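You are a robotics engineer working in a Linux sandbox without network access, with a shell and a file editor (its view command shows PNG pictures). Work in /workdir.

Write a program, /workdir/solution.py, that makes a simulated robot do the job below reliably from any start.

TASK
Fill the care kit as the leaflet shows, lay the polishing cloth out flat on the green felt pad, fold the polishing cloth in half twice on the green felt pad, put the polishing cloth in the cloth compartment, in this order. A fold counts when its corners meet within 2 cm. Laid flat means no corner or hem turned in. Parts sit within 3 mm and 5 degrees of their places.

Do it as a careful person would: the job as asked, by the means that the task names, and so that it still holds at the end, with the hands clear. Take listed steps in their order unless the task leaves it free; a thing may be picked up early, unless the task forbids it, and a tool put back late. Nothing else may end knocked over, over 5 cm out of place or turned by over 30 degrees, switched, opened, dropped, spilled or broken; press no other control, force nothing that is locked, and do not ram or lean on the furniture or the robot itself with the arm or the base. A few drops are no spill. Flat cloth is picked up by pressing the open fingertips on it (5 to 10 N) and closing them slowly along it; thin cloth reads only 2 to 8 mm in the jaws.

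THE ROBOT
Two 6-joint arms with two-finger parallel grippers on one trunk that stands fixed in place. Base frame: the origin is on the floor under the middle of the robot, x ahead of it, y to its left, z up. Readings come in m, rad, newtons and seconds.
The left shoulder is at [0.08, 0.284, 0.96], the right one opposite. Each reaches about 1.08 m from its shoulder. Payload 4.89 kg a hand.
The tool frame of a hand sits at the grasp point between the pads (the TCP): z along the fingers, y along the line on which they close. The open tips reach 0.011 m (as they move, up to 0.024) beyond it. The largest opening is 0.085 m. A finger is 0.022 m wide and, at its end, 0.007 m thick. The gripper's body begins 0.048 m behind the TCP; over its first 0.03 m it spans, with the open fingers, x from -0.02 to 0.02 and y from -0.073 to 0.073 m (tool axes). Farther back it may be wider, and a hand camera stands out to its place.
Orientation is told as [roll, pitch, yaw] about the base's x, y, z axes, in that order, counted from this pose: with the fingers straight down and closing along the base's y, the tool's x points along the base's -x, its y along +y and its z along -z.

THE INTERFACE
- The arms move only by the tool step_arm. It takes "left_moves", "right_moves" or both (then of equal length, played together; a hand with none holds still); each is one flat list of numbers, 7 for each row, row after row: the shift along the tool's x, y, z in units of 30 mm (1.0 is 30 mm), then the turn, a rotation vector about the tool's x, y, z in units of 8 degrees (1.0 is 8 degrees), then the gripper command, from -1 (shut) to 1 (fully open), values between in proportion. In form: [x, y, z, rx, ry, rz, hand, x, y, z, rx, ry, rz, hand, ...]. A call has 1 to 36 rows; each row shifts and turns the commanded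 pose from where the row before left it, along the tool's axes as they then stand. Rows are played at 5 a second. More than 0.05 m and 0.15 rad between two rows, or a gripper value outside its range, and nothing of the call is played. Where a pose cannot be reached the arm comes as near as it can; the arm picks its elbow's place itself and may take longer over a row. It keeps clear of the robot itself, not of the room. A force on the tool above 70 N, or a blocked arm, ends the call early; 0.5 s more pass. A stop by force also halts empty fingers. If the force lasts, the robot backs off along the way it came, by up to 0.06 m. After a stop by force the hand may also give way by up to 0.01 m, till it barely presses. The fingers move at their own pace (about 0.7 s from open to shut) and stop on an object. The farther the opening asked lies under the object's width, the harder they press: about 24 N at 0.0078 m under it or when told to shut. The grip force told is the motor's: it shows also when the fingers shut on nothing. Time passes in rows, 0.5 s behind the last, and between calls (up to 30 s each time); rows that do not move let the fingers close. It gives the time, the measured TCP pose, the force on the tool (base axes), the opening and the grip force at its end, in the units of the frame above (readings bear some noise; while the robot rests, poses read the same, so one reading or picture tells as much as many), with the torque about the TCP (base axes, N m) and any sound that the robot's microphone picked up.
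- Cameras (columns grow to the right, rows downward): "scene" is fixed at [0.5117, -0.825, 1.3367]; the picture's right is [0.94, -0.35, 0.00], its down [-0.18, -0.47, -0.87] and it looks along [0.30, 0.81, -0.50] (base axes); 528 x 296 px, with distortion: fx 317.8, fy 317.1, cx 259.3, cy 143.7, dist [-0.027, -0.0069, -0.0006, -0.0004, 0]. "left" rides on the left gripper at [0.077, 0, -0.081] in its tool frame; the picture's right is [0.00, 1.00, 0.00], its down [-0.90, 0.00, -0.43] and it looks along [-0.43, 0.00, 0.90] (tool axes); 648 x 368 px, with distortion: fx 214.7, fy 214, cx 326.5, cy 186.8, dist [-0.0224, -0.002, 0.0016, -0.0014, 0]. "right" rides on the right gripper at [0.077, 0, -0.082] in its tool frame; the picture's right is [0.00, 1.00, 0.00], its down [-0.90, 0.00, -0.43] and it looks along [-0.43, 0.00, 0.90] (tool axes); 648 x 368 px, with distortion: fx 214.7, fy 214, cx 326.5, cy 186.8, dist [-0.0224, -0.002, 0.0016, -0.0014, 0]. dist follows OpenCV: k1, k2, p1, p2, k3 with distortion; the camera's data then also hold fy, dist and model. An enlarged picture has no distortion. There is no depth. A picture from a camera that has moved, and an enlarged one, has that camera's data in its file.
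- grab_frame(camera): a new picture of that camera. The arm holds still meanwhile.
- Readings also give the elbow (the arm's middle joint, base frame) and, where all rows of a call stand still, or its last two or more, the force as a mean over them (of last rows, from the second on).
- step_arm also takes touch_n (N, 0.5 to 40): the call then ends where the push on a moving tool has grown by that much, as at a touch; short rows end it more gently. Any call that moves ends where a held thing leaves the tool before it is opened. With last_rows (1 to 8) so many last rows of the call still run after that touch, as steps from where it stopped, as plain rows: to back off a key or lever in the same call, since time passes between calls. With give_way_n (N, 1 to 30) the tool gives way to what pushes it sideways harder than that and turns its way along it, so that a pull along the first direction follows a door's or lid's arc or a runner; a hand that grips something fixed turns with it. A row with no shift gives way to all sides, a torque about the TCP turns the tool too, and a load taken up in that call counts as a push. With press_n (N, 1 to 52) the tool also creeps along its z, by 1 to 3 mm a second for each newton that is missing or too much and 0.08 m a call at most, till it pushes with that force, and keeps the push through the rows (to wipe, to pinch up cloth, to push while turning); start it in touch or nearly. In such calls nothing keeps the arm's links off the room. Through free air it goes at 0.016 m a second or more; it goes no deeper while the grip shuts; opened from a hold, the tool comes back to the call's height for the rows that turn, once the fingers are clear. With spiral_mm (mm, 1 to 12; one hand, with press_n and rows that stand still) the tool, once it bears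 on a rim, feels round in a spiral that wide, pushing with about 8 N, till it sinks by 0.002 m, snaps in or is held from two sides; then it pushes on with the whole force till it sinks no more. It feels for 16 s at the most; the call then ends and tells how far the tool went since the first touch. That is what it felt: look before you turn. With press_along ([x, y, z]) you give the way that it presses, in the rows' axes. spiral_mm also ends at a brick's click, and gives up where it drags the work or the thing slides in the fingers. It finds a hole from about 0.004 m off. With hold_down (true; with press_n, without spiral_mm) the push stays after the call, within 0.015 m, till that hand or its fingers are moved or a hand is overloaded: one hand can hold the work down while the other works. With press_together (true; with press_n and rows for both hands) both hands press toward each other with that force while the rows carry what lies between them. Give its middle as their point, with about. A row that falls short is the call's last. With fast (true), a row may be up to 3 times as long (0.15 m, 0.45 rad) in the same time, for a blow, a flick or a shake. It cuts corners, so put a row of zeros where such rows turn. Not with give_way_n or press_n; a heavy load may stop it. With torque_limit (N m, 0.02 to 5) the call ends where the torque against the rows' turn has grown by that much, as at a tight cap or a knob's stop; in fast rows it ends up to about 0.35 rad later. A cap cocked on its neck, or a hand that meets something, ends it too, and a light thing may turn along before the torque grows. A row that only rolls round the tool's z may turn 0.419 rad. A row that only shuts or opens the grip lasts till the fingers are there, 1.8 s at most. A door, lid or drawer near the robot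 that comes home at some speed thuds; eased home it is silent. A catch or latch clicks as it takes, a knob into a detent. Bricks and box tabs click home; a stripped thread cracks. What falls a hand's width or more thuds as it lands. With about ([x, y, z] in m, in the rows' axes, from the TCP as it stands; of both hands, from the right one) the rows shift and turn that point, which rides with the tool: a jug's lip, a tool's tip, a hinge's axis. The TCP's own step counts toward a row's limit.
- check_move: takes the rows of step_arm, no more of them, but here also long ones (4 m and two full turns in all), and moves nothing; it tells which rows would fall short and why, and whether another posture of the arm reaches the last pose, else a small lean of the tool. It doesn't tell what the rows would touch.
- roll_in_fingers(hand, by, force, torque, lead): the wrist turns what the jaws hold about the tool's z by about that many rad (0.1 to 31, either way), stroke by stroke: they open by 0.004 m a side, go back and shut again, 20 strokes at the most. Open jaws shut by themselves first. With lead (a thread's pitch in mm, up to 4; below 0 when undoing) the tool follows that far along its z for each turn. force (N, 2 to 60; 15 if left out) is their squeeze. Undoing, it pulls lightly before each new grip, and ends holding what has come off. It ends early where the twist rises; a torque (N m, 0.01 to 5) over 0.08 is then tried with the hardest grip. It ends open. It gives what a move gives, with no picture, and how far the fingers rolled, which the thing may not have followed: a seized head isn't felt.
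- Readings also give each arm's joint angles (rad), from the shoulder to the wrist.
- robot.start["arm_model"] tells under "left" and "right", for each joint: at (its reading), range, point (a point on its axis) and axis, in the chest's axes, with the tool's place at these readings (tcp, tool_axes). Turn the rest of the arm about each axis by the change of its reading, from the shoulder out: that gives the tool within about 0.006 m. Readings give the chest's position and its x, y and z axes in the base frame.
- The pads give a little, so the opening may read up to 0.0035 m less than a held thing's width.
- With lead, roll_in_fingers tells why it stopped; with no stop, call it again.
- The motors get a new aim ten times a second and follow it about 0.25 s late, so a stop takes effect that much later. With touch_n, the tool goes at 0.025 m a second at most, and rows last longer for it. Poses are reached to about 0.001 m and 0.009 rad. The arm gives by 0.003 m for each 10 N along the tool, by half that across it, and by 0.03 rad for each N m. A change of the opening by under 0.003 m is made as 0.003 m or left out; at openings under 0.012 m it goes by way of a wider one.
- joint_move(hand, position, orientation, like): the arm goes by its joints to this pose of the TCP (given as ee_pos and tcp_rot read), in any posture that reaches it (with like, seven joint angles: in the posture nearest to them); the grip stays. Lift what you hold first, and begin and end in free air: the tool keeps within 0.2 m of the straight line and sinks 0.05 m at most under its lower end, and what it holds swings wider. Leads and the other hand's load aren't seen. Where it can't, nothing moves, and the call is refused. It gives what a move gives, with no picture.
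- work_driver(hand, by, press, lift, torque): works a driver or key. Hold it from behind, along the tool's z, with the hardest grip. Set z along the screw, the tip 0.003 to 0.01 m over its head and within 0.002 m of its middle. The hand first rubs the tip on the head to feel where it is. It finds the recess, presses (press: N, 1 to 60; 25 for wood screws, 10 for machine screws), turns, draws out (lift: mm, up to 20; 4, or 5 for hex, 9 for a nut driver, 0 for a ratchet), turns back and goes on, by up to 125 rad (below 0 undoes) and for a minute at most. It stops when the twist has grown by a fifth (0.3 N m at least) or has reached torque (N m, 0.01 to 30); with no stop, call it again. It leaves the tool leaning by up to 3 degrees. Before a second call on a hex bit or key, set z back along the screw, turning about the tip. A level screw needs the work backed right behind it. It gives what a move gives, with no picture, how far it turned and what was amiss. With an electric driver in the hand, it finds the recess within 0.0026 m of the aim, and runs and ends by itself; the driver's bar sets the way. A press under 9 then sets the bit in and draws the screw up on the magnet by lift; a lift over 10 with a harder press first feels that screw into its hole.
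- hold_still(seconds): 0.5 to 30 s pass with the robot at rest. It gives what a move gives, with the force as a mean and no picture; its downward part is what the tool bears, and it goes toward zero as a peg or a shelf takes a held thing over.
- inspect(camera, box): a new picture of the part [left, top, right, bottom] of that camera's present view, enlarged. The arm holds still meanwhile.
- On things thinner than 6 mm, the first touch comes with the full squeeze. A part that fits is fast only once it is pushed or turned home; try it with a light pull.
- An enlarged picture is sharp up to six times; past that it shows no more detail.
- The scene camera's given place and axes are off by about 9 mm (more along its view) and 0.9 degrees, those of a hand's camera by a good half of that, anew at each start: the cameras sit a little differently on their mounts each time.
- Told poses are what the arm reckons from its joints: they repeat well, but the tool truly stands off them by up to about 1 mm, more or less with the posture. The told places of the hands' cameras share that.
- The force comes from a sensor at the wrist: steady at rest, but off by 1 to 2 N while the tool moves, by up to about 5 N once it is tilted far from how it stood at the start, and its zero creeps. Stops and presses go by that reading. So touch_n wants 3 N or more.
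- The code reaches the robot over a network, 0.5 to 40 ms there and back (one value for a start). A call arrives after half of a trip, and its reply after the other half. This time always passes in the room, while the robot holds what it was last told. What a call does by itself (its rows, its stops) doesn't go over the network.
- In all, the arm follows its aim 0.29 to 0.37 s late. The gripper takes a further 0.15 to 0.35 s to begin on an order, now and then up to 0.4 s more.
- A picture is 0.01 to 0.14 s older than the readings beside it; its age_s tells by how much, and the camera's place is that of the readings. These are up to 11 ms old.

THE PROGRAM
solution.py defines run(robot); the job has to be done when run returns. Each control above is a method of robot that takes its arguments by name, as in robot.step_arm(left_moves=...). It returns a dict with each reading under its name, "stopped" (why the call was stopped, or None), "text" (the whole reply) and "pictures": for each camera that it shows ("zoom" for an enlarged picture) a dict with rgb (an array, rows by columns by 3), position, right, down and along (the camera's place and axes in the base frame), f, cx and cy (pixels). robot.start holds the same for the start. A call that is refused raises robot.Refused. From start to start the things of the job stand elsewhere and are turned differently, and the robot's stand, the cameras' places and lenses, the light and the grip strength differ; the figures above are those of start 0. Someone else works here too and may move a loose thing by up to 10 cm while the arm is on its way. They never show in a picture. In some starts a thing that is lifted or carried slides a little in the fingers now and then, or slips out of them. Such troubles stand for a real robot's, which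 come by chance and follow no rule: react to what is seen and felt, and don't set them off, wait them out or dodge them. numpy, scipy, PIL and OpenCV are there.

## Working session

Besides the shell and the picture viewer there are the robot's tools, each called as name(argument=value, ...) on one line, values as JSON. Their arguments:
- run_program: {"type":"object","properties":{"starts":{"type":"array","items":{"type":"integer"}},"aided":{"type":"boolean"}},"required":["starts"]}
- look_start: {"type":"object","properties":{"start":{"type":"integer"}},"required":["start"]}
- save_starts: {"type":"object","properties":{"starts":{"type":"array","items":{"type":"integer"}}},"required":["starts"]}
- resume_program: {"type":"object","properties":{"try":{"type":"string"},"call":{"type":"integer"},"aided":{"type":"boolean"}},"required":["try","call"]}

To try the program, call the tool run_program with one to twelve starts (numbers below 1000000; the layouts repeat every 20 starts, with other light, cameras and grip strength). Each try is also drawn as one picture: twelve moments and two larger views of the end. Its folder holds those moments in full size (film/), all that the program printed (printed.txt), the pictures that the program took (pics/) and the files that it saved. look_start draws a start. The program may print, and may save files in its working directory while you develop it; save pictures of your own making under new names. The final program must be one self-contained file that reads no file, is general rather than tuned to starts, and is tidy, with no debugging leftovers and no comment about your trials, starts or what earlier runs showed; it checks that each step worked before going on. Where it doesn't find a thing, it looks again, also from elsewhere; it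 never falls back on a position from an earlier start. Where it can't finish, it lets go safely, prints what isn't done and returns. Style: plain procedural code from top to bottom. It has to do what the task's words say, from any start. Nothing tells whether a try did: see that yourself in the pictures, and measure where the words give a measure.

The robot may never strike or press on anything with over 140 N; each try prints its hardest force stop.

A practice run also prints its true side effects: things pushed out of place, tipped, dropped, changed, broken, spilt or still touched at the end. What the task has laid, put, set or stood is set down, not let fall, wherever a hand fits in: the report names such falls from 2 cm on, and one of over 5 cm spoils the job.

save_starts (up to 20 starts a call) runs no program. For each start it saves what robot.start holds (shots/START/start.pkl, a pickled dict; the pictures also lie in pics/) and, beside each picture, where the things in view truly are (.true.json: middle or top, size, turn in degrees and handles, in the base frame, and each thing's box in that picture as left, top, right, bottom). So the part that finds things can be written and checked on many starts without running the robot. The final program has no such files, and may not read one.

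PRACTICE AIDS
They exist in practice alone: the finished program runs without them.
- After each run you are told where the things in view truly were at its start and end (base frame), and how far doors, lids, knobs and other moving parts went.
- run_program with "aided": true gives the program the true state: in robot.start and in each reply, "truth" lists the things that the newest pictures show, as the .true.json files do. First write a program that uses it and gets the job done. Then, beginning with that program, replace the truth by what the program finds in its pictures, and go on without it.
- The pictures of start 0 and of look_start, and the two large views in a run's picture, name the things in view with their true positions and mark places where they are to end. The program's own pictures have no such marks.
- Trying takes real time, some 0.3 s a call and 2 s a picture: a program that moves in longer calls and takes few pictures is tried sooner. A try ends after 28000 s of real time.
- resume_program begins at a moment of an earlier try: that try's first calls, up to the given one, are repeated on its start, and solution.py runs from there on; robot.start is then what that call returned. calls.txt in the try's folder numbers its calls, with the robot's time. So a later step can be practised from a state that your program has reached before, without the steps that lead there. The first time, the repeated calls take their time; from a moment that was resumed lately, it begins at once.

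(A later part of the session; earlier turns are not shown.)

```bash
cd /workdir; cat src/20_vision.py src/30_find.py
```

```text
# ---------------------------------------------------------------- pictures and geometry

# How far a hand camera may sit off its told place (m) and axes (rad).
MOUNT_SPREAD = vec(0.003, 0.003, 0.008, 0.006, 0.006, 0.006)

# Colours as ranges of log(red / green), log(green / blue) and log(brightness), against the table's grey.
TONES = {
    "felt": ((-2.0, -0.13), (-0.1, 0.6), (-1.0, 2.0)),
    "pine": ((-0.04, 0.22), (0.10, 0.50), (0.45, 3.0)),
    "beech": ((0.06, 0.32), (0.17, 0.48), (0.55, 3.0)),
    "cork": ((0.17, 0.42), (0.27, 0.48), (0.45, 3.0)),
    "lacquer": ((-0.10, 0.185), (0.35, 3.0), (0.3, 3.0)),
    "yellow": ((-0.10, 0.30), (0.43, 3.0), (0.15, 3.0)),
    "brown": ((0.28, 1.00), (0.33, 2.0), (-0.3, 0.80)),
    "red": ((0.50, 2.00), (-0.02, 0.40), (-0.2, 2.0)),
    "black": ((-0.20, 0.25), (-0.20, 0.28), (-4.0, -0.55)),
    "black on pine": ((-0.30, 0.25), (-0.40, 0.12), (-4.0, 0.45)),
    "cloth": ((0.02, 0.45), (0.28, 3.0), (-0.9, 3.0)),
    "cloth on pine": ((-0.05, 0.45), (0.48, 3.0), (-0.9, 3.0)),
    "table": ((-0.10, 0.12), (-0.10, 0.12), (-0.9, 0.45)),
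}


def aimed(pic, mount):
    """The picture with its camera's place and axes corrected by a mount error."""
    axes = np.column_stack([pic["right"], pic["down"], pic["along"]])
    focal = vec(pic["f"], pic.get("fy", pic["f"]))
    return dict(pic, eye=pic["position"] + axes @ mount[:3], focal=focal,
                axes=axes @ Rotation.from_rotvec(mount[3:]).as_matrix())


def distorted(pic, xy):
    k1, k2, p1, p2, k3 = pic.get("dist", (0, 0, 0, 0, 0))
    x, y = xy[..., 0], xy[..., 1]
    r2 = np.minimum(x * x + y * y, 4.0)
    k = 1 + r2 * (k1 + r2 * (k2 + r2 * k3))
    return np.stack([x * k + 2 * p1 * x * y + p2 * (r2 + 2 * x * x),
                     y * k + 2 * p2 * x * y + p1 * (r2 + 2 * y * y)], -1)


def project(pic, points):
    local = (points - pic["eye"]) @ pic["axes"]
    xy = local[..., :2] / np.maximum(local[..., 2:], 1e-3)
    return distorted(pic, xy) * pic["focal"] + (pic["cx"], pic["cy"])


def rays(pic, pixels):
    seen = (np.asarray(pixels, float) - (pic["cx"], pic["cy"])) / pic["focal"]
    xy = seen
    for _ in range(6):
        xy = xy + seen - distorted(pic, xy)
    return np.concatenate([xy, np.ones_like(xy[..., :1])], -1) @ pic["axes"].T


def on_level(pic, pixels, z):
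    """Where the lines of sight through these pixels meet the height z."""
    ray = rays(pic, pixels)
    return pic["eye"] + ray * ((z - pic["eye"][2]) / np.minimum(ray[..., 2], -1e-3))[..., None]


def sample(pic, image, points):
    pixels = project(pic, points).astype(np.float32)
    flat = pixels.reshape(-1, pixels.shape[-2], 2)
    values = cv2.remap(image, flat[..., 0], flat[..., 1], cv2.INTER_LINEAR)
    return values.reshape(pixels.shape[:-1] + image.shape[2:])


def grid(centre, half, z, cell):
    """Points of a level square; rows run along x and columns along y."""
    steps = np.arange(-round(half / cell), round(half / cell) + 1) * cell
    x, y = np.meshgrid(centre[0] + steps, centre[1] + steps, indexing="ij")
    return np.stack([x, y, np.full_like(x, z)], -1)


def box_corners(low, high):
    return np.array([(x, y, z) for x in (low[0], high[0]) for y in (low[1], high[1]) for z in (low[2], high[2])])


def blot(pic, mask, points):
    pixels = np.clip(project(pic, points), -5000, 5000)
    cv2.fillConvexPoly(mask, cv2.convexHull(np.round(pixels).astype(np.int32)), 0)


def table_grey(pixels):
    """The table's colour as a camera shows it. A warm or cool cast leaves green midway between red and blue."""
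    red, green, blue = np.log(pixels).T
    grey = np.median(pixels[np.abs(green - (red + blue) / 2) < 0.08], 0)
    for _ in range(2):
        shares = pixels / grey
        plain = (np.ptp(shares, axis=1) < 0.3 * shares.mean(1)) & (shares[:, 1] < 1.12 * shares[:, 0])
        grey = np.median(pixels[plain], 0)
    return grey


def prepared(pic, hand, q, width):
    """A hand camera's picture, with its colours balanced and a mask of what the fingers leave free."""
    pic = aimed(pic, S["mount"][hand])
    free = np.ones(pic["rgb"].shape[:2], np.float32)
    for low, high in finger_boxes(width):
        for side in (1, -1):
            corners = box_corners(np.subtract(low, 0.003), np.add(high, 0.003)) * (1, side, 1)
            blot(pic, free, q[:3] + corners @ tool_axes(q).T)
    colour = cv2.GaussianBlur(pic["rgb"].astype(np.float32), (0, 0), 0.7) + 4
    light = colour.mean(-1)
    dim = (free > 0) & (light > 30) & (light < 140)
    if hand not in S["grey"]:
        S["grey"][hand] = table_grey(colour[dim])
    relative = np.log(colour / S["grey"][hand])
    tones = np.dstack([relative[..., 0] - relative[..., 1], relative[..., 1] - relative[..., 2], relative.max(-1)])
    plain = dim & (np.abs(tones[..., :2]).max(-1) < 0.08)
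    level = np.median(tones[..., 2][plain]) if plain.mean() > 0.03 else 0.0
    tones[..., 2] -= level
    burnt_out = colour[..., :2] > 250
    tones[..., :2] = np.where(burnt_out, np.maximum(tones[..., :2], (0.08, 0.14)), tones[..., :2])
    lost_red = (burnt_out[..., :1] & ~burnt_out[..., 1:]) * np.float32((0.15, 0, 0))
    balanced = np.exp(relative - level).astype(np.float32)
    return dict(pic, free=free, tones=tones.astype(np.float32), lost_red=lost_red, balanced=balanced, hand=hand)


def likeness(pic, tone):
    """For each pixel, from 0 to 1, how well it has this colour."""
    low, high = np.transpose(TONES[tone])
    inside = np.minimum(pic["tones"] + pic["lost_red"] - low, high - pic["tones"]) / (0.06, 0.08, 0.2)
    return np.clip(inside.min(-1) + 0.5, 0, 1).astype(np.float32)


def mix(pic, red, green, blue):
    return pic["balanced"] @ np.float32((red, green, blue))


def look(hand, at=None, size=None):
    """A picture from a hand; with a point and a size (m), an enlarged one of that place."""
    if at is None:
        pic = S["robot"].grab_frame(camera=hand)["pictures"][hand]
    else:
        q = here(hand)
        axes = tool_axes(q)
        eye, view, lens, (rows, columns, _) = S["camera"][hand]
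        camera = dict(lens, position=q[:3] + axes @ eye)
        camera.update(zip(("right", "down", "along"), (axes @ view).T))
        camera = aimed(camera, S["mount"][hand])
        rim = project(camera, at + size / 2 * np.array([heading(a) for a in np.arange(8) * np.pi / 4]))
        low = np.clip(rim.min(0), 0, (columns - 60, rows - 40))
        high = np.clip(rim.max(0), low + (60, 40), (columns, rows))
        pic = S["robot"].inspect(camera=hand, box=[int(v) for v in (*low, *high)])["pictures"]["zoom"]
    return prepared(pic, hand, here(hand), opening(hand))


def plan_view(pics, tone, centre, half, heights, cell, unseen=0.0, strict=False):
    """Map of where a colour stands at these heights; if strict, in every picture that sees the place."""
    least, total, count = 1.0, 0.0, 0
    for pic in pics:
        image = np.dstack([likeness(pic, tone) * pic["free"], pic["free"]])
        layer = np.mean([sample(pic, image, grid(centre, half, z, cell)) for z in heights], 0)
        seen = layer[..., 1] > 0.45
        share = layer[..., 0] / np.maximum(layer[..., 1], 0.85)
        least, total, count = np.minimum(least, np.where(seen, share, 1)), total + seen * share, count + seen
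    mean = total / np.maximum(count, 1)
    return np.where(count > 0, (least + mean) / 2 * (count / len(pics)) ** 0.6 if strict else mean, unseen)


def best_match(plan, centre, cell, size, yaws, border, allowed=None):
    """Where a disc (size: diameter) or rectangle (size: two sides) stands out best on a map."""
    reach = int((np.linalg.norm(size) / 2 + border) / cell) + 2
    local = grid((0, 0), reach * cell, 0, cell)
    best = (-1.0, None, 0.0)
    for yaw in yaws:
        if np.size(size) == 1:
            beyond = np.linalg.norm(local, axis=-1) - size / 2
        else:
            beyond = (np.abs(local @ turn(yaw))[..., :2] - np.divide(size, 2)).max(-1)
        inside, ring = beyond < 0, (beyond > 0) & (beyond < border)
        kernel = (inside / inside.sum() - ring / ring.sum()).astype(np.float32)
        score = cv2.filter2D(plan.astype(np.float32), -1, kernel, borderType=cv2.BORDER_CONSTANT)
        if allowed is not None:
            score[~allowed] = -1
        index = np.unravel_index(score.argmax(), score.shape)
        if score[index] > best[0]:
            best = (float(score[index]), centre[:2] + (vec(*index) - plan.shape[0] // 2) * cell, yaw)
    return best


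def snap(pic, image, points, normals, reach):
    """Along each normal, the offset at which the image falls most steeply, and by how much."""
    offsets = np.linspace(-reach, reach, 41)
    lines = points[:, None] + offsets[None, :, None] * normals[:, None]
    profile = sample(pic, image, lines)
    pixel = np.linalg.norm(points - pic["eye"], axis=1).mean() / pic["focal"][0]
    slope = -ndimage.gaussian_filter1d(profile, max(1.0, 0.7 * pixel / (reach / 20)), order=1, mode="nearest")
    best = np.clip(slope.argmax(1), 1, 39)
    index = np.arange(len(points))
    before, peak, after = slope[index, best - 1], slope[index, best], slope[index, best + 1]
    fine = np.clip(0.5 * (before - after) / np.minimum(before - 2 * peak + after, -1e-9), -1, 1)
    span = int(np.clip(2.5 * pixel / (reach / 20), 4, 15))
    fall = profile[index, np.maximum(best - span, 0)] - profile[index, np.minimum(best + span, 40)]
    usable = (sample(pic, pic["free"], lines).min(1) > 0.99) & (best > 1) & (best < 39)
    return offsets[best] + fine * reach / 20, np.where(usable, fall, 0.0)


def rectangle_edges(centre, size, z, spacing=0.008, margin=0.004):
    """Points along a level rectangle, with their outward normals."""
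    points, normals = [], []
    for k in range(4):
        out, along = heading(k * QUARTER), heading((k + 1) * QUARTER)
        half = size[(k + 1) % 2] / 2 - margin
        for t in np.linspace(-half, half, int(2 * half / spacing) + 2):
            points.append(at_height(centre, z) + out * size[k % 2] / 2 + along * t)
            normals.append(out)
    return np.array(points), np.array(normals)


def circle_edges(centre, diameter, z, count=24):
    normals = np.array([heading(a) for a in np.arange(count) * 2 * np.pi / count])
    return at_height(centre, z) + normals * diameter / 2, normals


def placed(place, points):
    """Points of a thing that stands at place = [x, y, z, yaw], in the base frame."""
    return place[:3] + points @ turn(place[3]).T


def block_outline(pic, place, size, spacing=0.008):
    """The edges of a block that stand out against the table: its top's far ones and its foot's near ones."""
    points, normals = rectangle_edges((0, 0), size, size[2], spacing)
    facing = ((pic["eye"] - placed(place, points)) * (normals @ turn(place[3]).T)).sum(1) > 0
    points[facing, 2] = 0
    return points, normals


def fit_edges(pics, place, model, reaches, free=(0, 1, 3), calibrate=False):
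    """Move a thing's model till its edges lie on those in the pictures.

    model(pic, place) lists (image, points, normals, least fall) in the thing's own frame. With
    calibrate, the camera's mount error is fitted as well. Returns the place and the share of
    the edge points that were met.
    """
    place, free, hand = np.array(place, float), list(free), pics[0]["hand"]
    mount, met = S["mount"][hand], 0.0
    for reach in reaches:
        found, asked = [], 0
        for pic in pics:
            pic = aimed(pic, mount)
            for image, points, normals, least in model(pic, place):
                world, outward = placed(place, points), normals @ turn(place[3]).T
                offset, fall = snap(pic, image, world, outward, reach)
                good = fall > least
                asked += (sample(pic, pic["free"], world[None])[0] > 0.99).sum()
                pixels = project(pic, world + offset[:, None] * outward)
                found.append((pic, points[good], normals[good], pixels[good]))
        if sum(len(f[1]) for f in found) < 8:
            return place, 0.0

        def misfit(x):
            trial = place.copy()
            trial[free] = x[:len(free)]
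            out = []
            for pic, points, normals, pixels in found:
                world = placed(trial, points)
                seen = on_level(aimed(pic, x[len(free):] if calibrate else mount), pixels, world[:, 2])
                out.append(((seen - world) * (normals @ turn(trial[3]).T)).sum(1))
            return np.concatenate(out)

        x = np.r_[place[free], mount] if calibrate else place[free]
        prior = np.r_[np.zeros(len(free)), 0.0015 / MOUNT_SPREAD][:len(x)]
        error = misfit(x)
        slopes = np.column_stack([(misfit(x + 1e-4 * e) - error) / 1e-4 for e in np.eye(len(x))])
        change = np.zeros(len(x))
        for scale in np.geomspace(reach, max(reach / 8, 0.0005), 8):
            weight = 1 / (1 + ((error + slopes @ change) / scale) ** 2) ** 2
            normal = slopes.T @ (slopes * weight[:, None]) + np.diag(prior ** 2 + 1e-6)
            change = -np.linalg.solve(normal, slopes.T @ (weight * error) + prior ** 2 * x)
        x = x + change
        place[free] = x[:len(free)]
        mount = x[len(free):] if calibrate else mount
        met = (np.abs(misfit(x)) < 0.0012).sum() / max(asked, 1)
    S["mount"][hand] = mount
    return place, met


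# ---------------------------------------------------------------- the pad, the tray and the parts

PAD_SIZE = (0.346, 0.346, 0.003)
TRAY_SIZE = (0.202, 0.342, 0.034)
TRAY_FLOOR = 0.006
TRAY_PLATE = 0.022
TRAY_WALL = 0.006
COMPARTMENT = vec(0, 0.07, TRAY_FLOOR)
TRAY_BAYS = (((0, 0.07), (0.19, 0.19)), ((0, -0.098), (0.19, 0.134)))
PLAY = 0.002

# The parts in the leaflet's order. size: diameter or sides; shape: heights with the share of that size
# there; shown: the rings of that shape that bear its colour; tone: that colour, and the heights at
# which to look for it; hold: height of the fingertips on the part; width: what the jaws close on.
STICK = dict(size=0.018, shape=((0, 1), (0.052, 1), (0.062, 0.67)), shown=(0, 1, 2),
             levels=(0.010, 0.020, 0.030, 0.040, 0.050), hold=0.034, width=0.018)
PARTS = {
    "wax tin": dict(size=0.056, shape=((0, 1), (0.023, 1), (0.030, 1)), shown=(1, 2),
                    tone="lacquer", levels=(0.030,), hold=0.019, width=0.056),
    "cork block": dict(size=(0.080, 0.050), shape=((0, 1), (0.030, 1)), shown=(0, 1),
                       tone="cork", levels=(0.030,), hold=0.019, width=0.050),
    "wax brush": dict(size=0.044, shape=((0, 1), (0.021, 1), (0.032, 1), (0.036, 0.64), (0.060, 0.64)), shown=(1, 2),
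                      tone="beech", levels=(0.022, 0.032), hold=0.041, width=0.028),
    "oil bottle": dict(size=0.034, shape=((0, 1), (0.061, 1), (0.075, 0.62), (0.091, 0.62)), shown=(0, 1),
                       tone="brown", levels=(0.056, 0.064), hold=0.040, width=0.034),
    "red wax stick": dict(STICK, tone="red"),
    "yellow wax stick": dict(STICK, tone="yellow"),
    "black wax stick": dict(STICK, tone="black"),
}

# For each colour, how well a part has to stand out, and the mix of red, green and blue that shows its edge.
LEAST_MATCH = {"lacquer": 0.29, "yellow": 0.12, "cork": 0.42, "beech": 0.32, "brown": 0.2, "red": 0.3, "black": 0.12}
EDGE_MIX = {"lacquer": (1, 0, -0.6), "yellow": (1, 0, -0.6), "cork": (1, 0, -0.6), "beech": (1, 0, -0.6),
            "brown": (2, 0, -1.7), "red": (2, -2, 0), "black": (-0.6, -0.6, -0.6)}

# The pockets in the tray's own frame.
POCKETS = {
    "wax tin": (0.058, -0.070), "cork block": (-0.030, -0.068), "wax brush": (0.060, -0.135),
    "oil bottle": (0.004, -0.135), "red wax stick": (-0.076, -0.151),
    "yellow wax stick": (-0.076, -0.113), "black wax stick": (-0.043, -0.132),
}


def height_of(name):
    return PARTS[name]["shape"][-1][0]


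def outline(size, z, centre=(0, 0)):
    if np.size(size) == 1:
        return circle_edges(centre, size, z, 32)
    return rectangle_edges(centre, size, z, spacing=0.006)


def pad_model(pic, place):
    return [(mix(pic, -1, 1, 0), *block_outline(pic, place, PAD_SIZE), 0.08)]


def tray_model(pic, place):
    """The tray's outline where it is plain to see, the inner edges of its rims and its empty pockets."""
    wood = mix(pic, 0, 0, 1.1)
    points, normals = block_outline(pic, place, TRAY_SIZE)
    toward = (pic["eye"] - place[:3]) @ turn(place[3]) - points
    side_face = TRAY_SIZE[2] * (toward * normals).sum(1) / toward[:, 2]
    plain = (side_face < 0.0005) | (side_face > 0.012)
    edges = [(wood, points[plain], normals[plain], 0.3)]
    edges += [(-wood, *rectangle_edges(centre, size, TRAY_SIZE[2]), 0.15) for centre, size in TRAY_BAYS]
    for name, centre in POCKETS.items():
        if name not in S["packed"]:
            edges.append((-wood, *outline(np.add(PARTS[name]["size"], PLAY), TRAY_PLATE, centre), 0.09))
    return edges


def find_pad(pic, table):
    """The pad's place, from one picture; its known size tells the table's height."""
    centre, cell = pic["eye"][:2] + (0.2, 0), 0.004
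    for _ in range(2):
        plan = plan_view([pic], "felt", centre, 0.6, [table], cell, unseen=0.35)
        score, spot, yaw = best_match(plan, centre, cell, PAD_SIZE[:2], np.radians(range(-30, 31, 3)), 0.03)
        if score < 0.45:
            return None
        place, met = fit_edges([pic], vec(*spot, table, yaw), pad_model, (0.02, 0.01, 0.005), (0, 1, 2, 3))
        table = place[2]
    return place if met > 0.35 else None


def table_ends(pics, start, way, across, gap):
    """How far the table's top goes on from a point, along lines that lie side by side.

    What hides the top for less than the gap (mm) is taken for a thing that stands on it.
    """
    ahead = np.arange(0.008, 0.6, 0.001)
    lines = start + across[:, None, None] * np.cross(UP, way) + ahead[None, :, None] * way
    ends = []
    for pic in pics:
        seen = sample(pic, pic["free"], lines) > 0.99
        top = seen & (sample(pic, likeness(pic, "table"), lines) > 0.5)
        beyond = ndimage.binary_opening(seen & ~top, np.ones((1, 5)))
        room = ndimage.binary_opening(~top, np.ones((1, gap)), border_value=1)
        edge = (beyond & room)[:, 1:] & top[:, :-1]
        ends += list(ahead[1:][edge.argmax(1)][edge.any(1)])
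    return np.median(ends) if len(ends) > 8 else None


def find_tray(pics, near, half):
    """The tray's place near a point. Which end has the pockets is told while they are empty, and then kept."""
    cell, z = 0.003, S["table"] + TRAY_SIZE[2]
    plan = plan_view(pics, "pine", near, half + 0.22, [z], cell, unseen=0.4)
    allowed = np.abs(grid((0, 0), half + 0.22, 0, cell)).max(-1) < half
    score, spot, yaw = best_match(plan, near, cell, TRAY_SIZE[:2], np.radians(range(-45, 46, 3)), 0.02, allowed)
    yaws = [yaw, yaw + np.pi] if S["tray"] is None else [S["tray"][3] + wrap(yaw - S["tray"][3], np.pi)]
    fits = [fit_edges(pics, vec(*spot, S["table"], yaw), tray_model, (0.016, 0.008, 0.004, 0.003)) for yaw in yaws]
    place, met = max(fits, key=lambda fit: fit[1])
    return place if score > 0.15 and met > (0.3 if S["tray"] is None else 0.5) else None


def part_rings(name, rings=None, margin=0.0):
    """Points round a part at close heights, in its own frame, with their outward normals."""
    part = PARTS[name]
    heights, shares = np.transpose([part["shape"][k] for k in rings] if rings else part["shape"])
    levels = np.unique(np.r_[heights, np.arange(heights[0], heights[-1], 0.006)])
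    found = [outline(np.multiply(part["size"], np.interp(z, heights, shares)) + 2 * margin, z) for z in levels]
    return np.concatenate([f[0] for f in found]), np.concatenate([f[1] for f in found])


def part_points(name, place, margin=0.0):
    return placed(place, part_rings(name, margin=margin)[0])


def without(pics, shapes):
    """The pictures with these convex things masked out."""
    pics = [dict(pic, free=pic["free"].copy()) for pic in pics]
    for pic in pics:
        for points in shapes:
            blot(pic, pic["free"], points)
    return pics


def tray_points(margin=0.0):
    half = np.divide(TRAY_SIZE, 2) + margin
    return placed(S["tray"], box_corners((-half[0], -half[1], 0), (half[0], half[1], TRAY_SIZE[2])))


def foot_height(spot):
    on_pad = np.abs((at_height(spot, 0) - S["pad"][:3]) @ turn(S["pad"][3]))[:2].max() < PAD_SIZE[0] / 2
    return S["table"] + on_pad * PAD_SIZE[2]


def match_part(pics, name, centre, half, cell=0.002, foot=None, tone=None):
    """The best place for an upright part near a point, and how well it stands out there."""
    part = PARTS[name]
    span = half + np.max(part["size"])
    slim = np.max(part["size"]) < 0.02
    heights = (foot or S["table"]) + vec(*part["levels"])
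    plan = plan_view(pics, tone or part["tone"], centre, span, heights, cell, strict=slim)
    cells = grid(centre, span, 0, cell)
    allowed = np.abs(cells[..., :2] - centre[:2]).max(-1) <= half
    allowed &= (cells[..., 0] > S["edge"]) & (cells[..., 0] < S["tray"][0] + 0.15) & (cells[..., 1] > S["end"])
    yaws = [0.0] if np.size(part["size"]) == 1 else np.radians(range(-90, 90, 6))
    score, spot, yaw = best_match(plan, centre, cell, part["size"], yaws, 0.008, allowed)
    return score, None if spot is None else vec(*spot, foot or foot_height(spot), yaw)


def part_model(name):
    points, normals = part_rings(name, PARTS[name]["shown"])

    def model(pic, place):
        pixels = project(pic, placed(place, points))
        hull = ConvexHull(pixels).equations
        depth = -(pixels @ hull[:, :2].T + hull[:, 2]).max(1)
        on_outline = depth < 0.0002 * pic["focal"][0] / np.linalg.norm(place[:3] - pic["eye"])
        return [(mix(pic, *EDGE_MIX[PARTS[name]["tone"]]), points[on_outline], normals[on_outline], 0.15)]
    return model


def fit_part(pic, name, place):
    free = (0, 1) if np.size(PARTS[name]["size"]) == 1 else (0, 1, 3)
    return fit_edges([pic], place, part_model(name), (0.006, 0.003, 0.002), free)


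def pocket_place(name):
    return vec(*placed(S["tray"], vec(*POCKETS[name], TRAY_FLOOR)), S["tray"][3])


def packed_shapes(margin=0.003):
    return [part_points(name, pocket_place(name), margin) for name in S["packed"]]


def loose_shapes(but=None, margin=0.003):
    return [part_points(name, place, margin) for name, place in S["loose"].items() if name != but]


def other_things(name):
    """What to mask out when looking for a part; for a black one also the shadows round the others' feet."""
    shapes = [tray_points(0.003)] + packed_shapes() + loose_shapes(name)
    if PARTS[name]["tone"] == "black":
        wide = [tray_points(0.012)] + loose_shapes(name, 0.012)
        shapes += [points[points[:, 2] < S["table"] + 0.005] for points in wide]
    return shapes


def spot_parts(pics, centre, half):
    """Note where the loose parts stand, the large ones first so that they are not taken for small ones."""
    S["loose"] = {}
    for name in sorted(PARTS, key=lambda name: -np.max(PARTS[name]["size"])):
        if name not in S["packed"]:
            score, place = match_part(without(pics, other_things(name)), name, centre, half)
            if score > LEAST_MATCH[PARTS[name]["tone"]]:
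                S["loose"][name] = place


def parts_unmoved(pic):
    """Refine the places of the loose parts in a picture. False if one of them has gone from its place."""
    for name, place in S["loose"].items():
        masked = without([pic], other_things(name))[0]
        if sample(masked, masked["free"], part_points(name, place)[None]).mean() > 0.6:
            score, found = match_part([masked], name, place, 0.03, 0.001)
            if score < 0.8 * LEAST_MATCH[PARTS[name]["tone"]]:
                return False
            S["loose"][name] = found
    return True
```

```bash
cd /workdir; cat src/50_spread.py src/70_run.py
```

```text
# ---------------------------------------------------------------- laying the cloth out

SIDE = 0.294
CELL = 0.001
SNAG_FORCE = 6


def pad_top():
    return S["table"] + PAD_SIZE[2]


def cloth_points(pic, centre, half, z, in_tray=False, past_edge=-0.002):
    """The cloth as points a millimetre apart at the height z; none if it is not there."""
    pics = without([pic], packed_shapes() + ([] if in_tray else [tray_points(0.004)]))
    plan = plan_view(pics, "cloth on pine" if in_tray else "cloth", centre, half, [z], CELL)
    cells = grid(centre, half, z, CELL)
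    labels, _ = ndimage.label(ndimage.binary_closing((plan > 0.5) & (cells[..., 0] > S["edge"] - past_edge)))
    sizes = np.bincount(labels.ravel())
    sizes[0] = 0
    return cells[(sizes > max(0.4 * sizes.max(), 0.003 / CELL ** 2))[labels]]


def area(points):
    return len(points) * CELL ** 2


def farthest(points, way):
    return points[(points @ way).argmax()]


def leftward(way):
    return np.cross(UP, way)


def corners_of(points):
    """The cloth's corners, anticlockwise from the far left one, and the width of the bluntest."""
    skew = wrap(np.radians(cv2.minAreaRect(points[:, :2].astype(np.float32) * 1000)[2]), QUARTER)
    corners, blunt = [], 0.0
    for k in range(4):
        way = heading(skew + (k + 0.5) * QUARTER)
        corners.append(farthest(points, way))
        blunt = max(blunt, np.ptp(points[(points - corners[-1]) @ way > -0.005] @ leftward(way)))
    return np.array(corners), blunt


def sight_cloth():
    """The cloth, wherever it lies on the bench."""
    for x, y in ((-0.05, 0.28), (-0.05, 0.0), (0.0, 0.5)):
        move("left", view_pose("left", S["pad"], x, y, 0.27), step=0.048, width=0)
        points = cloth_points(look("left"), here("left")[:3], 0.5, S["table"] + 0.01)
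        if len(points):
            return points
    raise Stuck("the cloth was not found")


def holds_cloth(hand):
    return 0.0007 < opening(hand) < 0.009


def clamped(hands, thickest):
    """Whether the jaws have shut on cloth no thicker than this. Where a stiff fold blocks them, they shut anew."""
    for _ in range(3):
        blocked = [hand for hand in hands if opening(hand) >= thickest]
        if blocked:
            set_grip(blocked, max(opening(hand) for hand in blocked) + 0.006)
            set_grip(blocked, 0)
    return all(0.0007 < opening(hand) < thickest for hand in hands)


def grasp_tip(heap):
    """Take the raised corner of the heap by its faces, with the left hand."""
    outward, pitch = heading(np.radians(-139)), np.radians(38)
    near = farthest(heap, outward) - 0.04 * outward
    close = cloth_points(look_down("left", near, 0.14, 0.2), near, 0.12, S["table"] + 0.009)
    if not len(close):
        return False
    tip = farthest(close, outward)
    yaw = bearing(heap.mean(0) - tip) + 0.1
    spot = at_height(tip, S["table"] + 0.011 * np.sin(pitch) + 0.002) + 0.011 * heading(yaw)
    q = pose(spot, yaw, pitch * heading(yaw)[:2])
    back = shifted(q, -0.04 * heading(yaw) + 0.005 * UP)
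    move("left", shifted(back, 0.06 * UP), back, width=0.028)
    move("left", q, step=0.01)
    set_grip(["left"], 0)
    return clamped(["left"], 0.009)


def corner_pose(spot, yaw, slant):
    """The left hand's pose with a corner in it; the slant lets the cloth's diagonal hang straight."""
    return reachable("left", spot, yaw, -slant * heading(yaw)[:2])


def hang_before_edge(y, yaw):
    """Lift the held cloth clear and let it down before the table's edge."""
    x, low, high, start = S["edge"], S["table"] + 0.025, S["table"] + 0.38, here("left")
    lifted = 0.9 * at_height(start, S["table"] + 0.13) + 0.1 * vec(x, y, high)
    move("left", reachable("left", lifted, start[3], start[4:] / 2),
         pose(vec(x + 0.1, (start[1] + y) / 2, high), (start[3] + yaw) / 2),
         corner_pose(vec(x - 0.12, y, high), yaw, 0.8), corner_pose(vec(x - 0.12, y, low + 0.125), yaw, 0.8), step=0.035)
    move("left", corner_pose(vec(x - 0.035, y, low), yaw, 0.8), step=0.02)


def drag(way):
    """Draw the held cloth along a way. Where it catches on the table's edge, lift it free and go on."""
    for slope in (0.7, 1.0, 1.3, 1.5):
        if move("left", *way, step=0.005, touch_n=SNAG_FORCE) or not touched():
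            break
        q = here("left")
        span = max(q[0] - S["edge"], 0.03)
        freeing = [shifted(q, vec(span * np.cos(a) - span, 0, span * np.sin(a))) for a in (0.5 * slope, slope)]
        move("left", shifted(q, vec(-0.012, 0, 0.005)), *freeing, step=0.02)
        move("left", shifted(freeing[1], 0.02 * vec(np.cos(slope), 0, np.sin(slope))), step=0.005, touch_n=SNAG_FORCE)
        move("left", freeing[0], shifted(q, vec(-0.012, 0, 0)), step=0.02)
        way = [p for p in way if apart(p, way[-1]) < apart(q, way[-1])]
    return holds_cloth("left") and apart(here("left"), way[-1]) < 0.012


def wing_spans(axis):
    """How far the held cloth reaches to the right and to the left of the line along which it was drawn."""
    points = cloth_points(look("right"), S["pad"][:3] + (0, 0.08, 0), 0.36, pad_top())
    aside = (points - here("left")[:3]) @ leftward(heading(axis))
    return -aside.min(initial=0), aside.max(initial=0)


def draw_onto_pad(yaw):
    """Draw the held cloth over the table's edge, which opens it, and swing it round square onto the pad."""
    arc = [placed(S["pad"], vec(0.118, -0.118, PAD_SIZE[2] + 0.012))]
    for k in range(8):
        arc.insert(0, at_height(arc[0] - 0.036 * heading((k - 7.5) * np.pi / 32 - 0.87), S["table"] + 0.02))
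    hang_before_edge(arc[0][1], yaw)
    straight = [corner_pose(vec(S["edge"] + 0.12, *arc[0][1:]), yaw, 0.8), corner_pose(arc[0], yaw, 0.5)]
    if not drag(straight) or min(wing_spans(0)) < 0.155:
        return False
    swing = [corner_pose(arc[k], yaw - k * np.pi / 32, 0.5 - 0.05 * k) for k in range(1, 9)]
    return drag(swing)


def let_go(hands, width=0.03):
    set_grip(hands, width)
    follow({hand: [shifted(here(hand), 0.08 * UP - 0.015 * tool_axes(here(hand))[:, 2])] for hand in hands}, 0.03)


def lay_corner_down():
    q, ahead = here("left"), heading(-QUARTER / 2)
    low = shifted(q, 0.008 * ahead + (pad_top() + 0.008 - q[2]) * UP)
    way = [low, shifted(low, 0.016 * ahead + 0.005 * UP), shifted(low, 0.03 * ahead + 0.006 * UP),
           shifted(low, 0.02 * ahead + 0.08 * UP)]
    follow({"left": [reachable("left", p[:3], p[3], p[4:]) for p in way]}, 0.008, widths=[0, 0.032, 0.032, 0.032])
    stroke(q[:3] - 0.014 * ahead, 0.015 * ahead)


def stroke(spot, shift):
    """Press the shut fingertips on the cloth and slide it along with them."""
    hand = "left" if spot[1] > S["pad"][1] or spot[0] > S["pad"][0] else "right"
    if hand == "right":
        move("left", pose(vec(S["edge"] + 0.1, S["pad"][1] + 0.2, S["table"] + 0.28)), step=0.048)
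    q = reachable(hand, at_height(spot, pad_top()) + shift + 0.02 * UP)
    q = shifted(q, -shift - 0.02 * UP)
    move(hand, reachable(hand, q[:3] + 0.1 * UP), shifted(q, 0.015 * UP), width=0)
    move(hand, shifted(q, -0.008 * UP), step=0.004, touch_n=3)
    q = shifted(here(hand), -0.0015 * UP)
    move(hand, q, shifted(q, shift), step=0.006)
    move(hand, shifted(q, shift + 0.01 * UP), reachable(hand, q[:3] + shift + 0.1 * UP))
    if hand == "right":
        watch_pad()


def squared(corners):
    """Where the corners of the smooth cloth belong. A diagonal that is taut already stays as it lies."""
    half = SIDE / np.sqrt(2)
    taut = [k for k in range(4) if apart(corners[k], corners[k - 2]) > 2 * half - 0.008] or list(range(4))
    middle = corners[taut].mean(0)
    out = unit(sum(turn(-k * QUARTER) @ (corners[k] - middle) for k in taut))
    return np.array([middle + half * turn(k * QUARTER) @ out for k in range(4)])


def on_pad(points, margin):
    return np.abs((points - S["pad"][:3]) @ turn(S["pad"][3]))[:, :2].max() < PAD_SIZE[0] / 2 + margin


def smoothed_corners():
    """Stroke the pleats out of the cloth. Returns its corners if it then lies flat on the pad, else None."""
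    for strokes_left in (3, 2, 1, 0):
        points = cloth_points(look_down("left", S["pad"][:3], 0.3, 0.5), S["pad"][:3], 0.26, pad_top() + 0.001)
        if area(points) < 0.75 * SIDE ** 2:
            return None
        corners, blunt = corners_of(points)
        lacks = squared(corners) - corners
        slack = np.linalg.norm(lacks, axis=1)
        if slack.max() < (0.006 if strokes_left > 1 else 0.01):
            return corners if blunt < 0.022 and area(points) > 0.93 * SIDE ** 2 and on_pad(corners, 0.015) else None
        for k in np.flatnonzero(slack > 0.005) if strokes_left else ():
            stroke(corners[k] + 0.03 * unit(points.mean(0) - corners[k]), lacks[k] + 0.002 * unit(lacks[k]))
    return None


def watch_pad():
    """Put the right hand where its camera sees the pad and the left arm has room."""
    move("right", pose(vec(S["edge"] + 0.02, S["pad"][1] - 0.22, S["table"] + 0.28), 0, (0, 0.35)), step=0.048, width=0)


def spread_cloth():
    """Lay the heap out flat on the pad. Returns the cloth's corners."""
    watch_pad()
    for _ in range(4):
        if grasp_tip(sight_cloth()):
            break
        let_go(["left"])
    else:
        raise Stuck("no corner of the cloth could be taken")
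    for attempt in range(6):
        if draw_onto_pad(QUARTER if attempt % 2 else 0.2 - QUARTER):
            break
    else:
        raise Stuck("the cloth did not open")
    lay_corner_down()
    corners = smoothed_corners()
    if corners is None:
        raise Stuck("the cloth does not lie flat")
    return corners




# ---------------------------------------------------------------- the job

def leave():
    """Set down on the pad whatever the hands still hold, and take them clear."""
    holding = [hand for hand in HANDS if S["grip"][hand] == 0 and opening(hand) > 0.0007]
    if holding:
        start = np.mean([here(hand)[:3] for hand in holding], 0)
        over = placed(S["pad"], vec(-0.06, 0, 0.3))
        follow({hand: [shifted(here(hand), (over[2] - start[2]) * UP), shifted(here(hand), over - start)] for hand in holding})
        follow({hand: [shifted(here(hand), -0.28 * UP)] for hand in holding}, 0.005, touch_n=4)
        let_go(holding, max(opening(hand) for hand in holding) + 0.02)
    for hand in HANDS:
        park(hand)


def run(robot):
    begin(robot)
    to_do = ["fill the care kit", "lay the cloth out flat", "fold the cloth twice", "put the cloth in its compartment"]
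    try:
        survey()
        fill_kit()
        to_do.pop(0)
        corners = spread_cloth()
        to_do.pop(0)
        packet, along = fold_cloth(corners)
        to_do.pop(0)
        stow_cloth(packet, along)
        print("The job is done.")
    except (Stuck, robot.Refused) as reason:
        print(f"Stopped, as {reason}. Not done: {'; '.join(to_do)}.")
    if "edge" in S:
        leave()
```

```bash
cd /workdir; cat src/60_fold.py
```

```text
# ---------------------------------------------------------------- folding the cloth and putting it away

PINCH_WIDTH = 0.033
OVERHANG = 0.027
HEM_PITCH = 1.1
CREASE_PITCH = 1.2
CREASE_BITE = 0.007
FOUR_LAYERS = 0.0026
TOE_IN = {"left": 0.1, "right": -0.4}


def pinch_pose(hand, spot, yaw, lean):
    """The pose for a pinch of flat cloth; it leans only in the plane of the pads, as far as reach demands."""
    while True:
        q = pose(spot + 0.011 * abs(np.sin(lean)) * UP + 0.02 * lean * heading(yaw), yaw, lean * heading(yaw)[:2])
        outward = np.sign((spot - S["base"][hand]) @ heading(yaw))
        if stretch(hand, shifted(q, 0.01 * UP)) < LONGEST_STRETCH + 0.005 or abs(lean) > 0.6:
            return q
        lean += 0.03 * outward


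def pinch(poses):
    """Press the open fingertips on the flat cloth, shut them slowly and lift it a little.

    Returns whether each hand has a clean, thin ridge; if not, the cloth is put down again.
    """
    follow({hand: [reachable(hand, q[:3] + 0.07 * UP, q[3], q[4:]), shifted(q, 0.01 * UP)]
            for hand, q in poses.items()}, widths=[PINCH_WIDTH] * 2)
    pressed = {}
    for hand, q in poses.items():
        move(hand, shifted(q, 0.004 * UP), shifted(q, -0.01 * UP), step=0.004, touch_n=3)
        pressed[hand] = shifted(q, (here(hand)[2] - q[2] - 0.0033) * UP)
    follow({hand: [q] * 8 for hand, q in pressed.items()}, widths=[*np.linspace(PINCH_WIDTH, 0, 7), 0])
    follow({hand: [shifted(q, 0.012 * UP), shifted(q, 0.025 * UP), shifted(q, 0.025 * UP)] for hand, q in pressed.items()})
    if all(0.0007 < opening(hand) < 0.0045 for hand in poses):
        return True
    follow({hand: [shifted(q, 0.008 * UP)] for hand, q in pressed.items()}, 0.012)
    let_go(list(poses))
    return False


def strip_middle():
    """The y of the folded cloth's middle: on the pad, and where both arms reach it."""
    return np.clip(0.13, S["pad"][1] - 0.075, S["pad"][1] + 0.075)


def far_hem(spots, along):
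    """From the left hand as it stands: where the strip's far end is, in line with each of these spots."""
    centre = np.mean(spots, 0)
    points = cloth_points(look("left", centre, 0.2), centre, 0.12, pad_top() + 0.002)
    in_line = [points[np.abs((points - spot) @ leftward(along)) < 0.01] - spot for spot in spots]
    return np.array([spot + along * ((line @ along).max() if len(line) else 0) for spot, line in zip(spots, in_line)])


def pinch_middles(corners, aside):
    """Pinch the middles of the cloth's far and near hems."""
    poses = {}
    for hand, left, right, side, lean in (("left", corners[0], corners[3], -1, 0.0), ("right", corners[1], corners[2], 1, 0.1)):
        hem = unit(right - left)
        spot = left + (max(apart(left, right) / 2, SIDE / 2 - 0.001) + aside) * hem + side * 0.015 * leftward(hem)
        poses[hand] = pinch_pose(hand, at_height(spot, pad_top()), bearing(leftward(hem)), lean)
    return pinch(poses)


def fold_once():
    """Lift the pinched cloth so that it hangs double, and lay it down on the pad as a strip.

    The strip is then drawn toward the robot till its end juts out over the table's edge.
    """
    start = {hand: here(hand) for hand in HANDS}
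    span, skew = apart(start["left"], start["right"]), bearing(start["left"] - start["right"])
    first = at_height(start["left"] + start["right"], 2 * pad_top()) / 2

    def carry(way, step):
        follow({hand: [reachable(hand, middle + side * span * heading(angle), start[hand][3] + angle - skew,
                                 start[hand][4:]) for middle, angle in way]
                for hand, side in (("left", 0.5), ("right", -0.5))}, step)

    last, left = vec(S["pad"][0] - 0.025, strip_middle() - 0.074, pad_top()), vec(0, 1, 0)
    carry([(first + 0.08 * UP, skew), (first + 0.15 * UP, skew), (last + 0.17 * left + 0.17 * UP, 0)], 0.02)
    carry([(last + behind * left + height * UP, 0)
           for behind, height in ((0.17, 0.135), (0.14, 0.125), (0.08, 0.08), (0, 0.012))], 0.015)
    last = vec(S["edge"] - 0.003 + span / 2, last[1], pad_top() + 0.012)
    for _ in range(3):
        if not all(holds_cloth(hand) for hand in HANDS):
            break
        carry([(last, 0.025)], 0.012)
        end = far_hem([at_height(here("left"), pad_top()) + (0.02, 0.105, 0)], vec(1, 0, 0))[0]
        lack = OVERHANG - SIDE + end[0] - S["edge"]
        if -0.005 < lack < 0.003:
            break
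        last[0] -= np.clip(lack if lack > 0 else lack - 0.008, -0.03, 0.03)
    held = all(holds_cloth(hand) for hand in HANDS)
    let_go(HANDS)
    return held


def sight_folded(height, size, thickness):
    """The folded cloth's points, its corners, and the way from its near end to its far end."""
    park("right")
    spot = vec(S["pad"][0] - 0.03, strip_middle(), S["table"])
    points = cloth_points(look_down("left", spot, height, size), spot, 0.24, pad_top() + thickness)
    if not len(points):
        return points, np.zeros((4, 3)), vec(1, 0, 0)
    corners = corners_of(points)[0] * (1, 1, 0) + pad_top() * UP
    return points, corners, unit(corners[0] + corners[3] - corners[1] - corners[2])


def is_neat(points, along, length, width):
    """Whether the cloth fills a rectangle that is no larger than this."""
    sides = (np.ptp(points @ along), np.ptp(points @ leftward(along))) if len(points) else (0, 0)
    return 0.8 * length < sides[0] < length and 0.75 * width < sides[1] < width and area(points) > 0.8 * np.prod(sides)


def hem_pose(hand, tip, along, pitch):
    """A hand's pose on a hem that runs across a direction. It is pitched forward as far as reach demands."""
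    while True:
        tilt = Rotation.from_rotvec(-pitch * leftward(along)) * Rotation.from_rotvec(-TOE_IN[hand] * along)
        q = pose_of(tip, tilt.as_matrix() @ tool_axes(pose(tip, bearing(along) - np.sign(TOE_IN[hand]) * QUARTER)))
        if stretch(hand, q) < LONGEST_STRETCH or pitch > 0.7:
            return q
        pitch += 0.02


def follow_hem(way, along, step, widths=None):
    """Move both hands; each entry of the way holds their fingertips' places and their pitch."""
    return follow({hand: [hem_pose(hand, tips[k], along, pitch) for tips, pitch in way]
                   for k, hand in enumerate(HANDS)}, step, widths)


def grasp_hem(near, along):
    """Take the strip's drooping end by its faces; the lower fingers swing it up before the jaws shut."""
    def jaws(gap, ahead, height):
        lower = near + ahead * along + height * UP
        return lower + gap / 2 * (np.cos(HEM_PITCH) * along + np.sin(HEM_PITCH) * UP), HEM_PITCH

    aside = np.outer((1, -1), leftward(along))
    way_in = [(near + 0.1 * aside + 0.18 * UP, 0.4), (near + 0.02 * aside - 0.04 * along + 0.08 * UP, 0.9),
              jaws(0.056, -0.045, -0.03), jaws(0.056, -0.02, -0.03), jaws(0.056, 0.005, -0.03)]
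    closing = [(0.056, 0.005, -0.024), (0.05, 0.005, -0.018), (0.044, 0.004, -0.012), (0.038, 0.002, -0.006),
               (0.032, 0, -0.001), (0.024, 0, 0.001), (0.016, -0.001, 0.002), (0.008, -0.002, 0.003)] + [(0, 0, 0.006)] * 3
    if follow_hem(way_in, along, 0.035, [0.056] * 5):
        follow_hem([jaws(*stage) for stage in closing], along, 0.02, [stage[0] for stage in closing])
        if clamped(HANDS, 0.005):
            return True
    follow_hem(way_in[::-1], along, 0.035, [0.056] * 5)
    return False


def fold_again(corners, along):
    """Turn the end of the strip that juts out over onto its other end.

    The arch is just taut enough for the fold to reach the strip's middle before it closes to a crease.
    """
    far_left, near_left, near_right, far_right = corners
    near = np.array([near_left - 0.022 * leftward(along), near_right + 0.026 * leftward(along)])
    near -= np.outer(near[:, 0] - S["edge"] + 0.009, along) / along[0]
    far = far_left - np.outer((0.022, 0.022 + apart(*near)), unit(far_left - far_right))
    bite = SIDE - np.linalg.norm(far - near, axis=1)
    if bite.min() < 0.004 or not grasp_hem(near, along):
        return False

    def arch(end, stations):
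        follow_hem([(near + share * (end - near) + height * UP, pitch) for share, height, pitch in stations], along, 0.02)

    arch(far - np.outer(bite + 0.02, along),
         ((0.03, 0.045, 0.9), (0.15, 0.08, 0.55), (0.32, 0.104, 0.2), (0.52, 0.115, 0), (0.68, 0.107, -0.15)))
    end = far_hem(far, along) - np.outer(bite + 0.015, along)
    arch(end, ((0.8, 0.085, -0.2), (0.9, 0.054, -0.2), (1, 0.019, 0)))
    held = all(opening(hand) > 0.0007 for hand in HANDS)
    follow_hem([(end + ahead * along + height * UP, 0) for ahead, height in ((0.012, 0.019), (0.03, 0.016), (0.03, 0.046))],
               along, 0.005, [0.03] * 3)
    follow_hem([(end + 0.04 * np.outer((1, -1), leftward(along)) + 0.13 * UP, 0)], along, 0.04)
    return held


def sweep_corners(corner, along):
    """Pass the shut fingertips low over the place where the cloth's corners meet, to lay down any that stands up."""
    out = unit(2 * along + leftward(along))
    way = [reachable("left", corner + ahead * out + height * UP, bearing(out))
           for ahead, height in ((-0.045, 0.05), (-0.045, 0.012), (-0.03, 0.0085), (0.022, 0.0075), (0.03, 0.05))]
    move("left", way[0], step=0.048, width=0)
    move("left", *way[1:], step=0.012)


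def fold_cloth(corners):
    """Fold the flat cloth twice. Returns the packet's points and its direction."""
    for aside in (0, -0.003, 0.003, 0):
        if pinch_middles(corners, aside):
            break
        watch_pad()
        corners = smoothed_corners()
        if corners is None:
            raise Stuck("the cloth no longer lies flat")
    else:
        raise Stuck("the cloth could not be pinched")
    fold_once()
    for _ in range(3):
        strip, corners, along = sight_folded(0.26, 0.44, 0.002)
        if not is_neat(strip, along, 0.3, 0.175):
            raise Stuck("the first fold is not neat")
        if fold_again(corners, along):
            break
    park("right")
    sweep_corners(corners[0], along)
    packet, _, along = sight_folded(0.22, 0.36, 0.005)
    if not is_neat(packet, along, 0.175, 0.175):
        raise Stuck("the second fold is not neat")
    return packet, along


def overhang_at(y):
    """How far the cloth juts out over the table's edge."""
    spot = vec(S["edge"], y, S["table"])
    move("right", pose(spot + (0.065, 0, 0.07)))
    points = cloth_points(look("right", spot, 0.16), spot, 0.08, S["table"] + 0.002, past_edge=0.05)
    return S["edge"] - points[np.abs(points[:, 1] - y) < 0.01][:, 0].min(initial=S["edge"] + 0.08)


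def draw_to_edge(way_down, y):
    """Come down on the packet with the open fingertips and draw it along, till they stand over the table's edge."""
    move("right", shifted(way_down[0], 0.08 * UP), shifted(way_down[0], 0.016 * UP), width=0.04)
    move("right", *way_down, step=0.003)
    move("right", here("right"), here("right"), press_n=6)
    move("right", pose(vec(min(S["edge"] + 0.006, here("right")[0]), y, here("right")[2])), step=0.006, press_n=6)
    last = pose(vec(S["edge"] - 0.007, y, here("right")[2] - 0.002))
    move("right", shifted(here("right"), -0.002 * UP), last, step=0.006)
    move("right", shifted(last, 0.04 * UP), step=0.015)


def slide_to_edge(points, along):
    """Press the packet's last fold flat and draw it by that till it juts out over the table's edge. Returns its y.

    The flat crease ties the top layer to the bottom one, so that the layers do not slide on each other.
    """
    across = leftward(along)
    middle = ((points @ across).max() + (points @ across).min()) / 2
    crease = farthest(points[np.abs(points @ across - middle) < 0.001], -along)
    draw_to_edge([pose(at_height(crease + behind * along, pad_top() + height), bearing(along))
                  for behind, height in ((0.003, 0.0123), (0.013, 0.0063), (0.015, 0.0033))], crease[1])
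    return crease[1]


def grasp_crease(y, juts):
    """Take the crease that juts out by its faces; the lower finger comes up under it as the jaws shut.

    Jaws that find only the outer layer draw it farther out and take a deeper bite.
    """
    def jaws(gap, ahead, height):
        lower = vec(S["edge"] + ahead, y, S["table"] + height)
        return pose(lower + gap / 2 * vec(np.cos(CREASE_PITCH), 0, np.sin(CREASE_PITCH)), -QUARTER, (CREASE_PITCH, 0))

    def work_jaws(stages, ahead):
        follow({"right": [jaws(gap, ahead, height) for gap, height in stages]}, 0.02, [gap for gap, _ in stages])

    bite = min(CREASE_BITE - juts, -0.003)
    way_in = [pose(vec(S["edge"] - 0.04, y, S["table"] + 0.09), -QUARTER, (0.8, 0))]
    way_in += [jaws(0.048, bite - back, -0.022) for back in (0.04, 0.016, 0)]
    closing = [(0.048, -0.022), (0.04, -0.014), (0.032, -0.007), (0.024, -0.002), (0.016, 0), (0.008, 0.001)]
    if move("right", *way_in, step=0.025, width=0.048):
        for deep in (False, True):
            work_jaws(closing[1:] + [(0, 0.003)] * 3, bite)
            if not clamped(["right"], 0.007):
                break
            if deep or opening("right") > FOUR_LAYERS:
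                return True
            move("right", jaws(0, bite - 0.015, 0.003), step=0.005)
            work_jaws(closing[::-1], bite - 0.015)
            move("right", way_in[-1])
    move("right", *way_in[::-1], step=0.025, width=0.048)
    return False


def take_packet(points, along):
    """Bring the packet to the table's edge and take it by its crease. Returns whether the right hand has it."""
    y = slide_to_edge(points, along)
    for _ in range(4):
        juts = overhang_at(y)
        if juts > CREASE_BITE + 0.002:
            if grasp_crease(y, juts):
                return True
        elif juts > -0.03:
            draw_to_edge([pose(vec(S["edge"] + 0.011 - juts, y, pad_top() + height)) for height in (0.0083, 0.0013)], y)
        else:
            break
    return False


def lay_in_compartment():
    """Lift the held packet till it hangs, and draw it over the tray's near wall, which keeps its layers together.

    The fingers point the way of the draw, so that the packet meets the wall with its bulging side.
    """
    ahead = heading(wrap(S["tray"][3], np.pi))
    floor, q = placed(S["tray"], COMPARTMENT), here("right")

    def at(x, height, pitch):
        return reachable("right", floor + x * ahead + height * UP, bearing(ahead) - QUARTER, pitch * ahead[:2])

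    peel = [pose(q[:3] + (x, 0, z), -QUARTER, (pitch, 0)) for x, z, pitch in ((0, 0.04, 1.0), (0.03, 0.1, 0.7), (0.08, 0.18, 0.5))]
    move("right", *peel, at(-0.135, 0.18, 0.5), step=0.02)
    move("right", at(-0.135, 0.155, 0.5), at(-0.08, 0.14, 0.4), step=0.014)
    move("right", at(-0.02, 0.09, 0.3), at(0.03, 0.045, 0.2), at(0.058, 0.018, 0.2), step=0.014)
    q = here("right")
    follow({"right": [q, q, shifted(q, 0.01 * UP + 0.008 * ahead), shifted(q, 0.1 * UP + 0.008 * ahead)]}, 0.015, [0.022] * 4)


def lies_in_compartment():
    pic = view_tray(COMPARTMENT[1])
    floor = placed(S["tray"], COMPARTMENT)
    points = cloth_points(pic, floor, 0.16, floor[2] + 0.008, in_tray=True)
    return area(points) > 0.6 * (SIDE / 2) ** 2 and np.abs((points - floor) @ turn(S["tray"][3]))[:, :2].max() < 0.098


def stow_cloth(packet, along):
    park("left")
    view_tray(COMPARTMENT[1])
    for _ in range(2):
        if len(packet) and take_packet(packet, along):
            break
        packet, _, along = sight_folded(0.22, 0.36, 0.005)
        park("left")
    else:
        raise Stuck("the folded cloth could not be taken")
    lay_in_compartment()
    if not lies_in_compartment():
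        raise Stuck("the cloth does not lie within its compartment")
```

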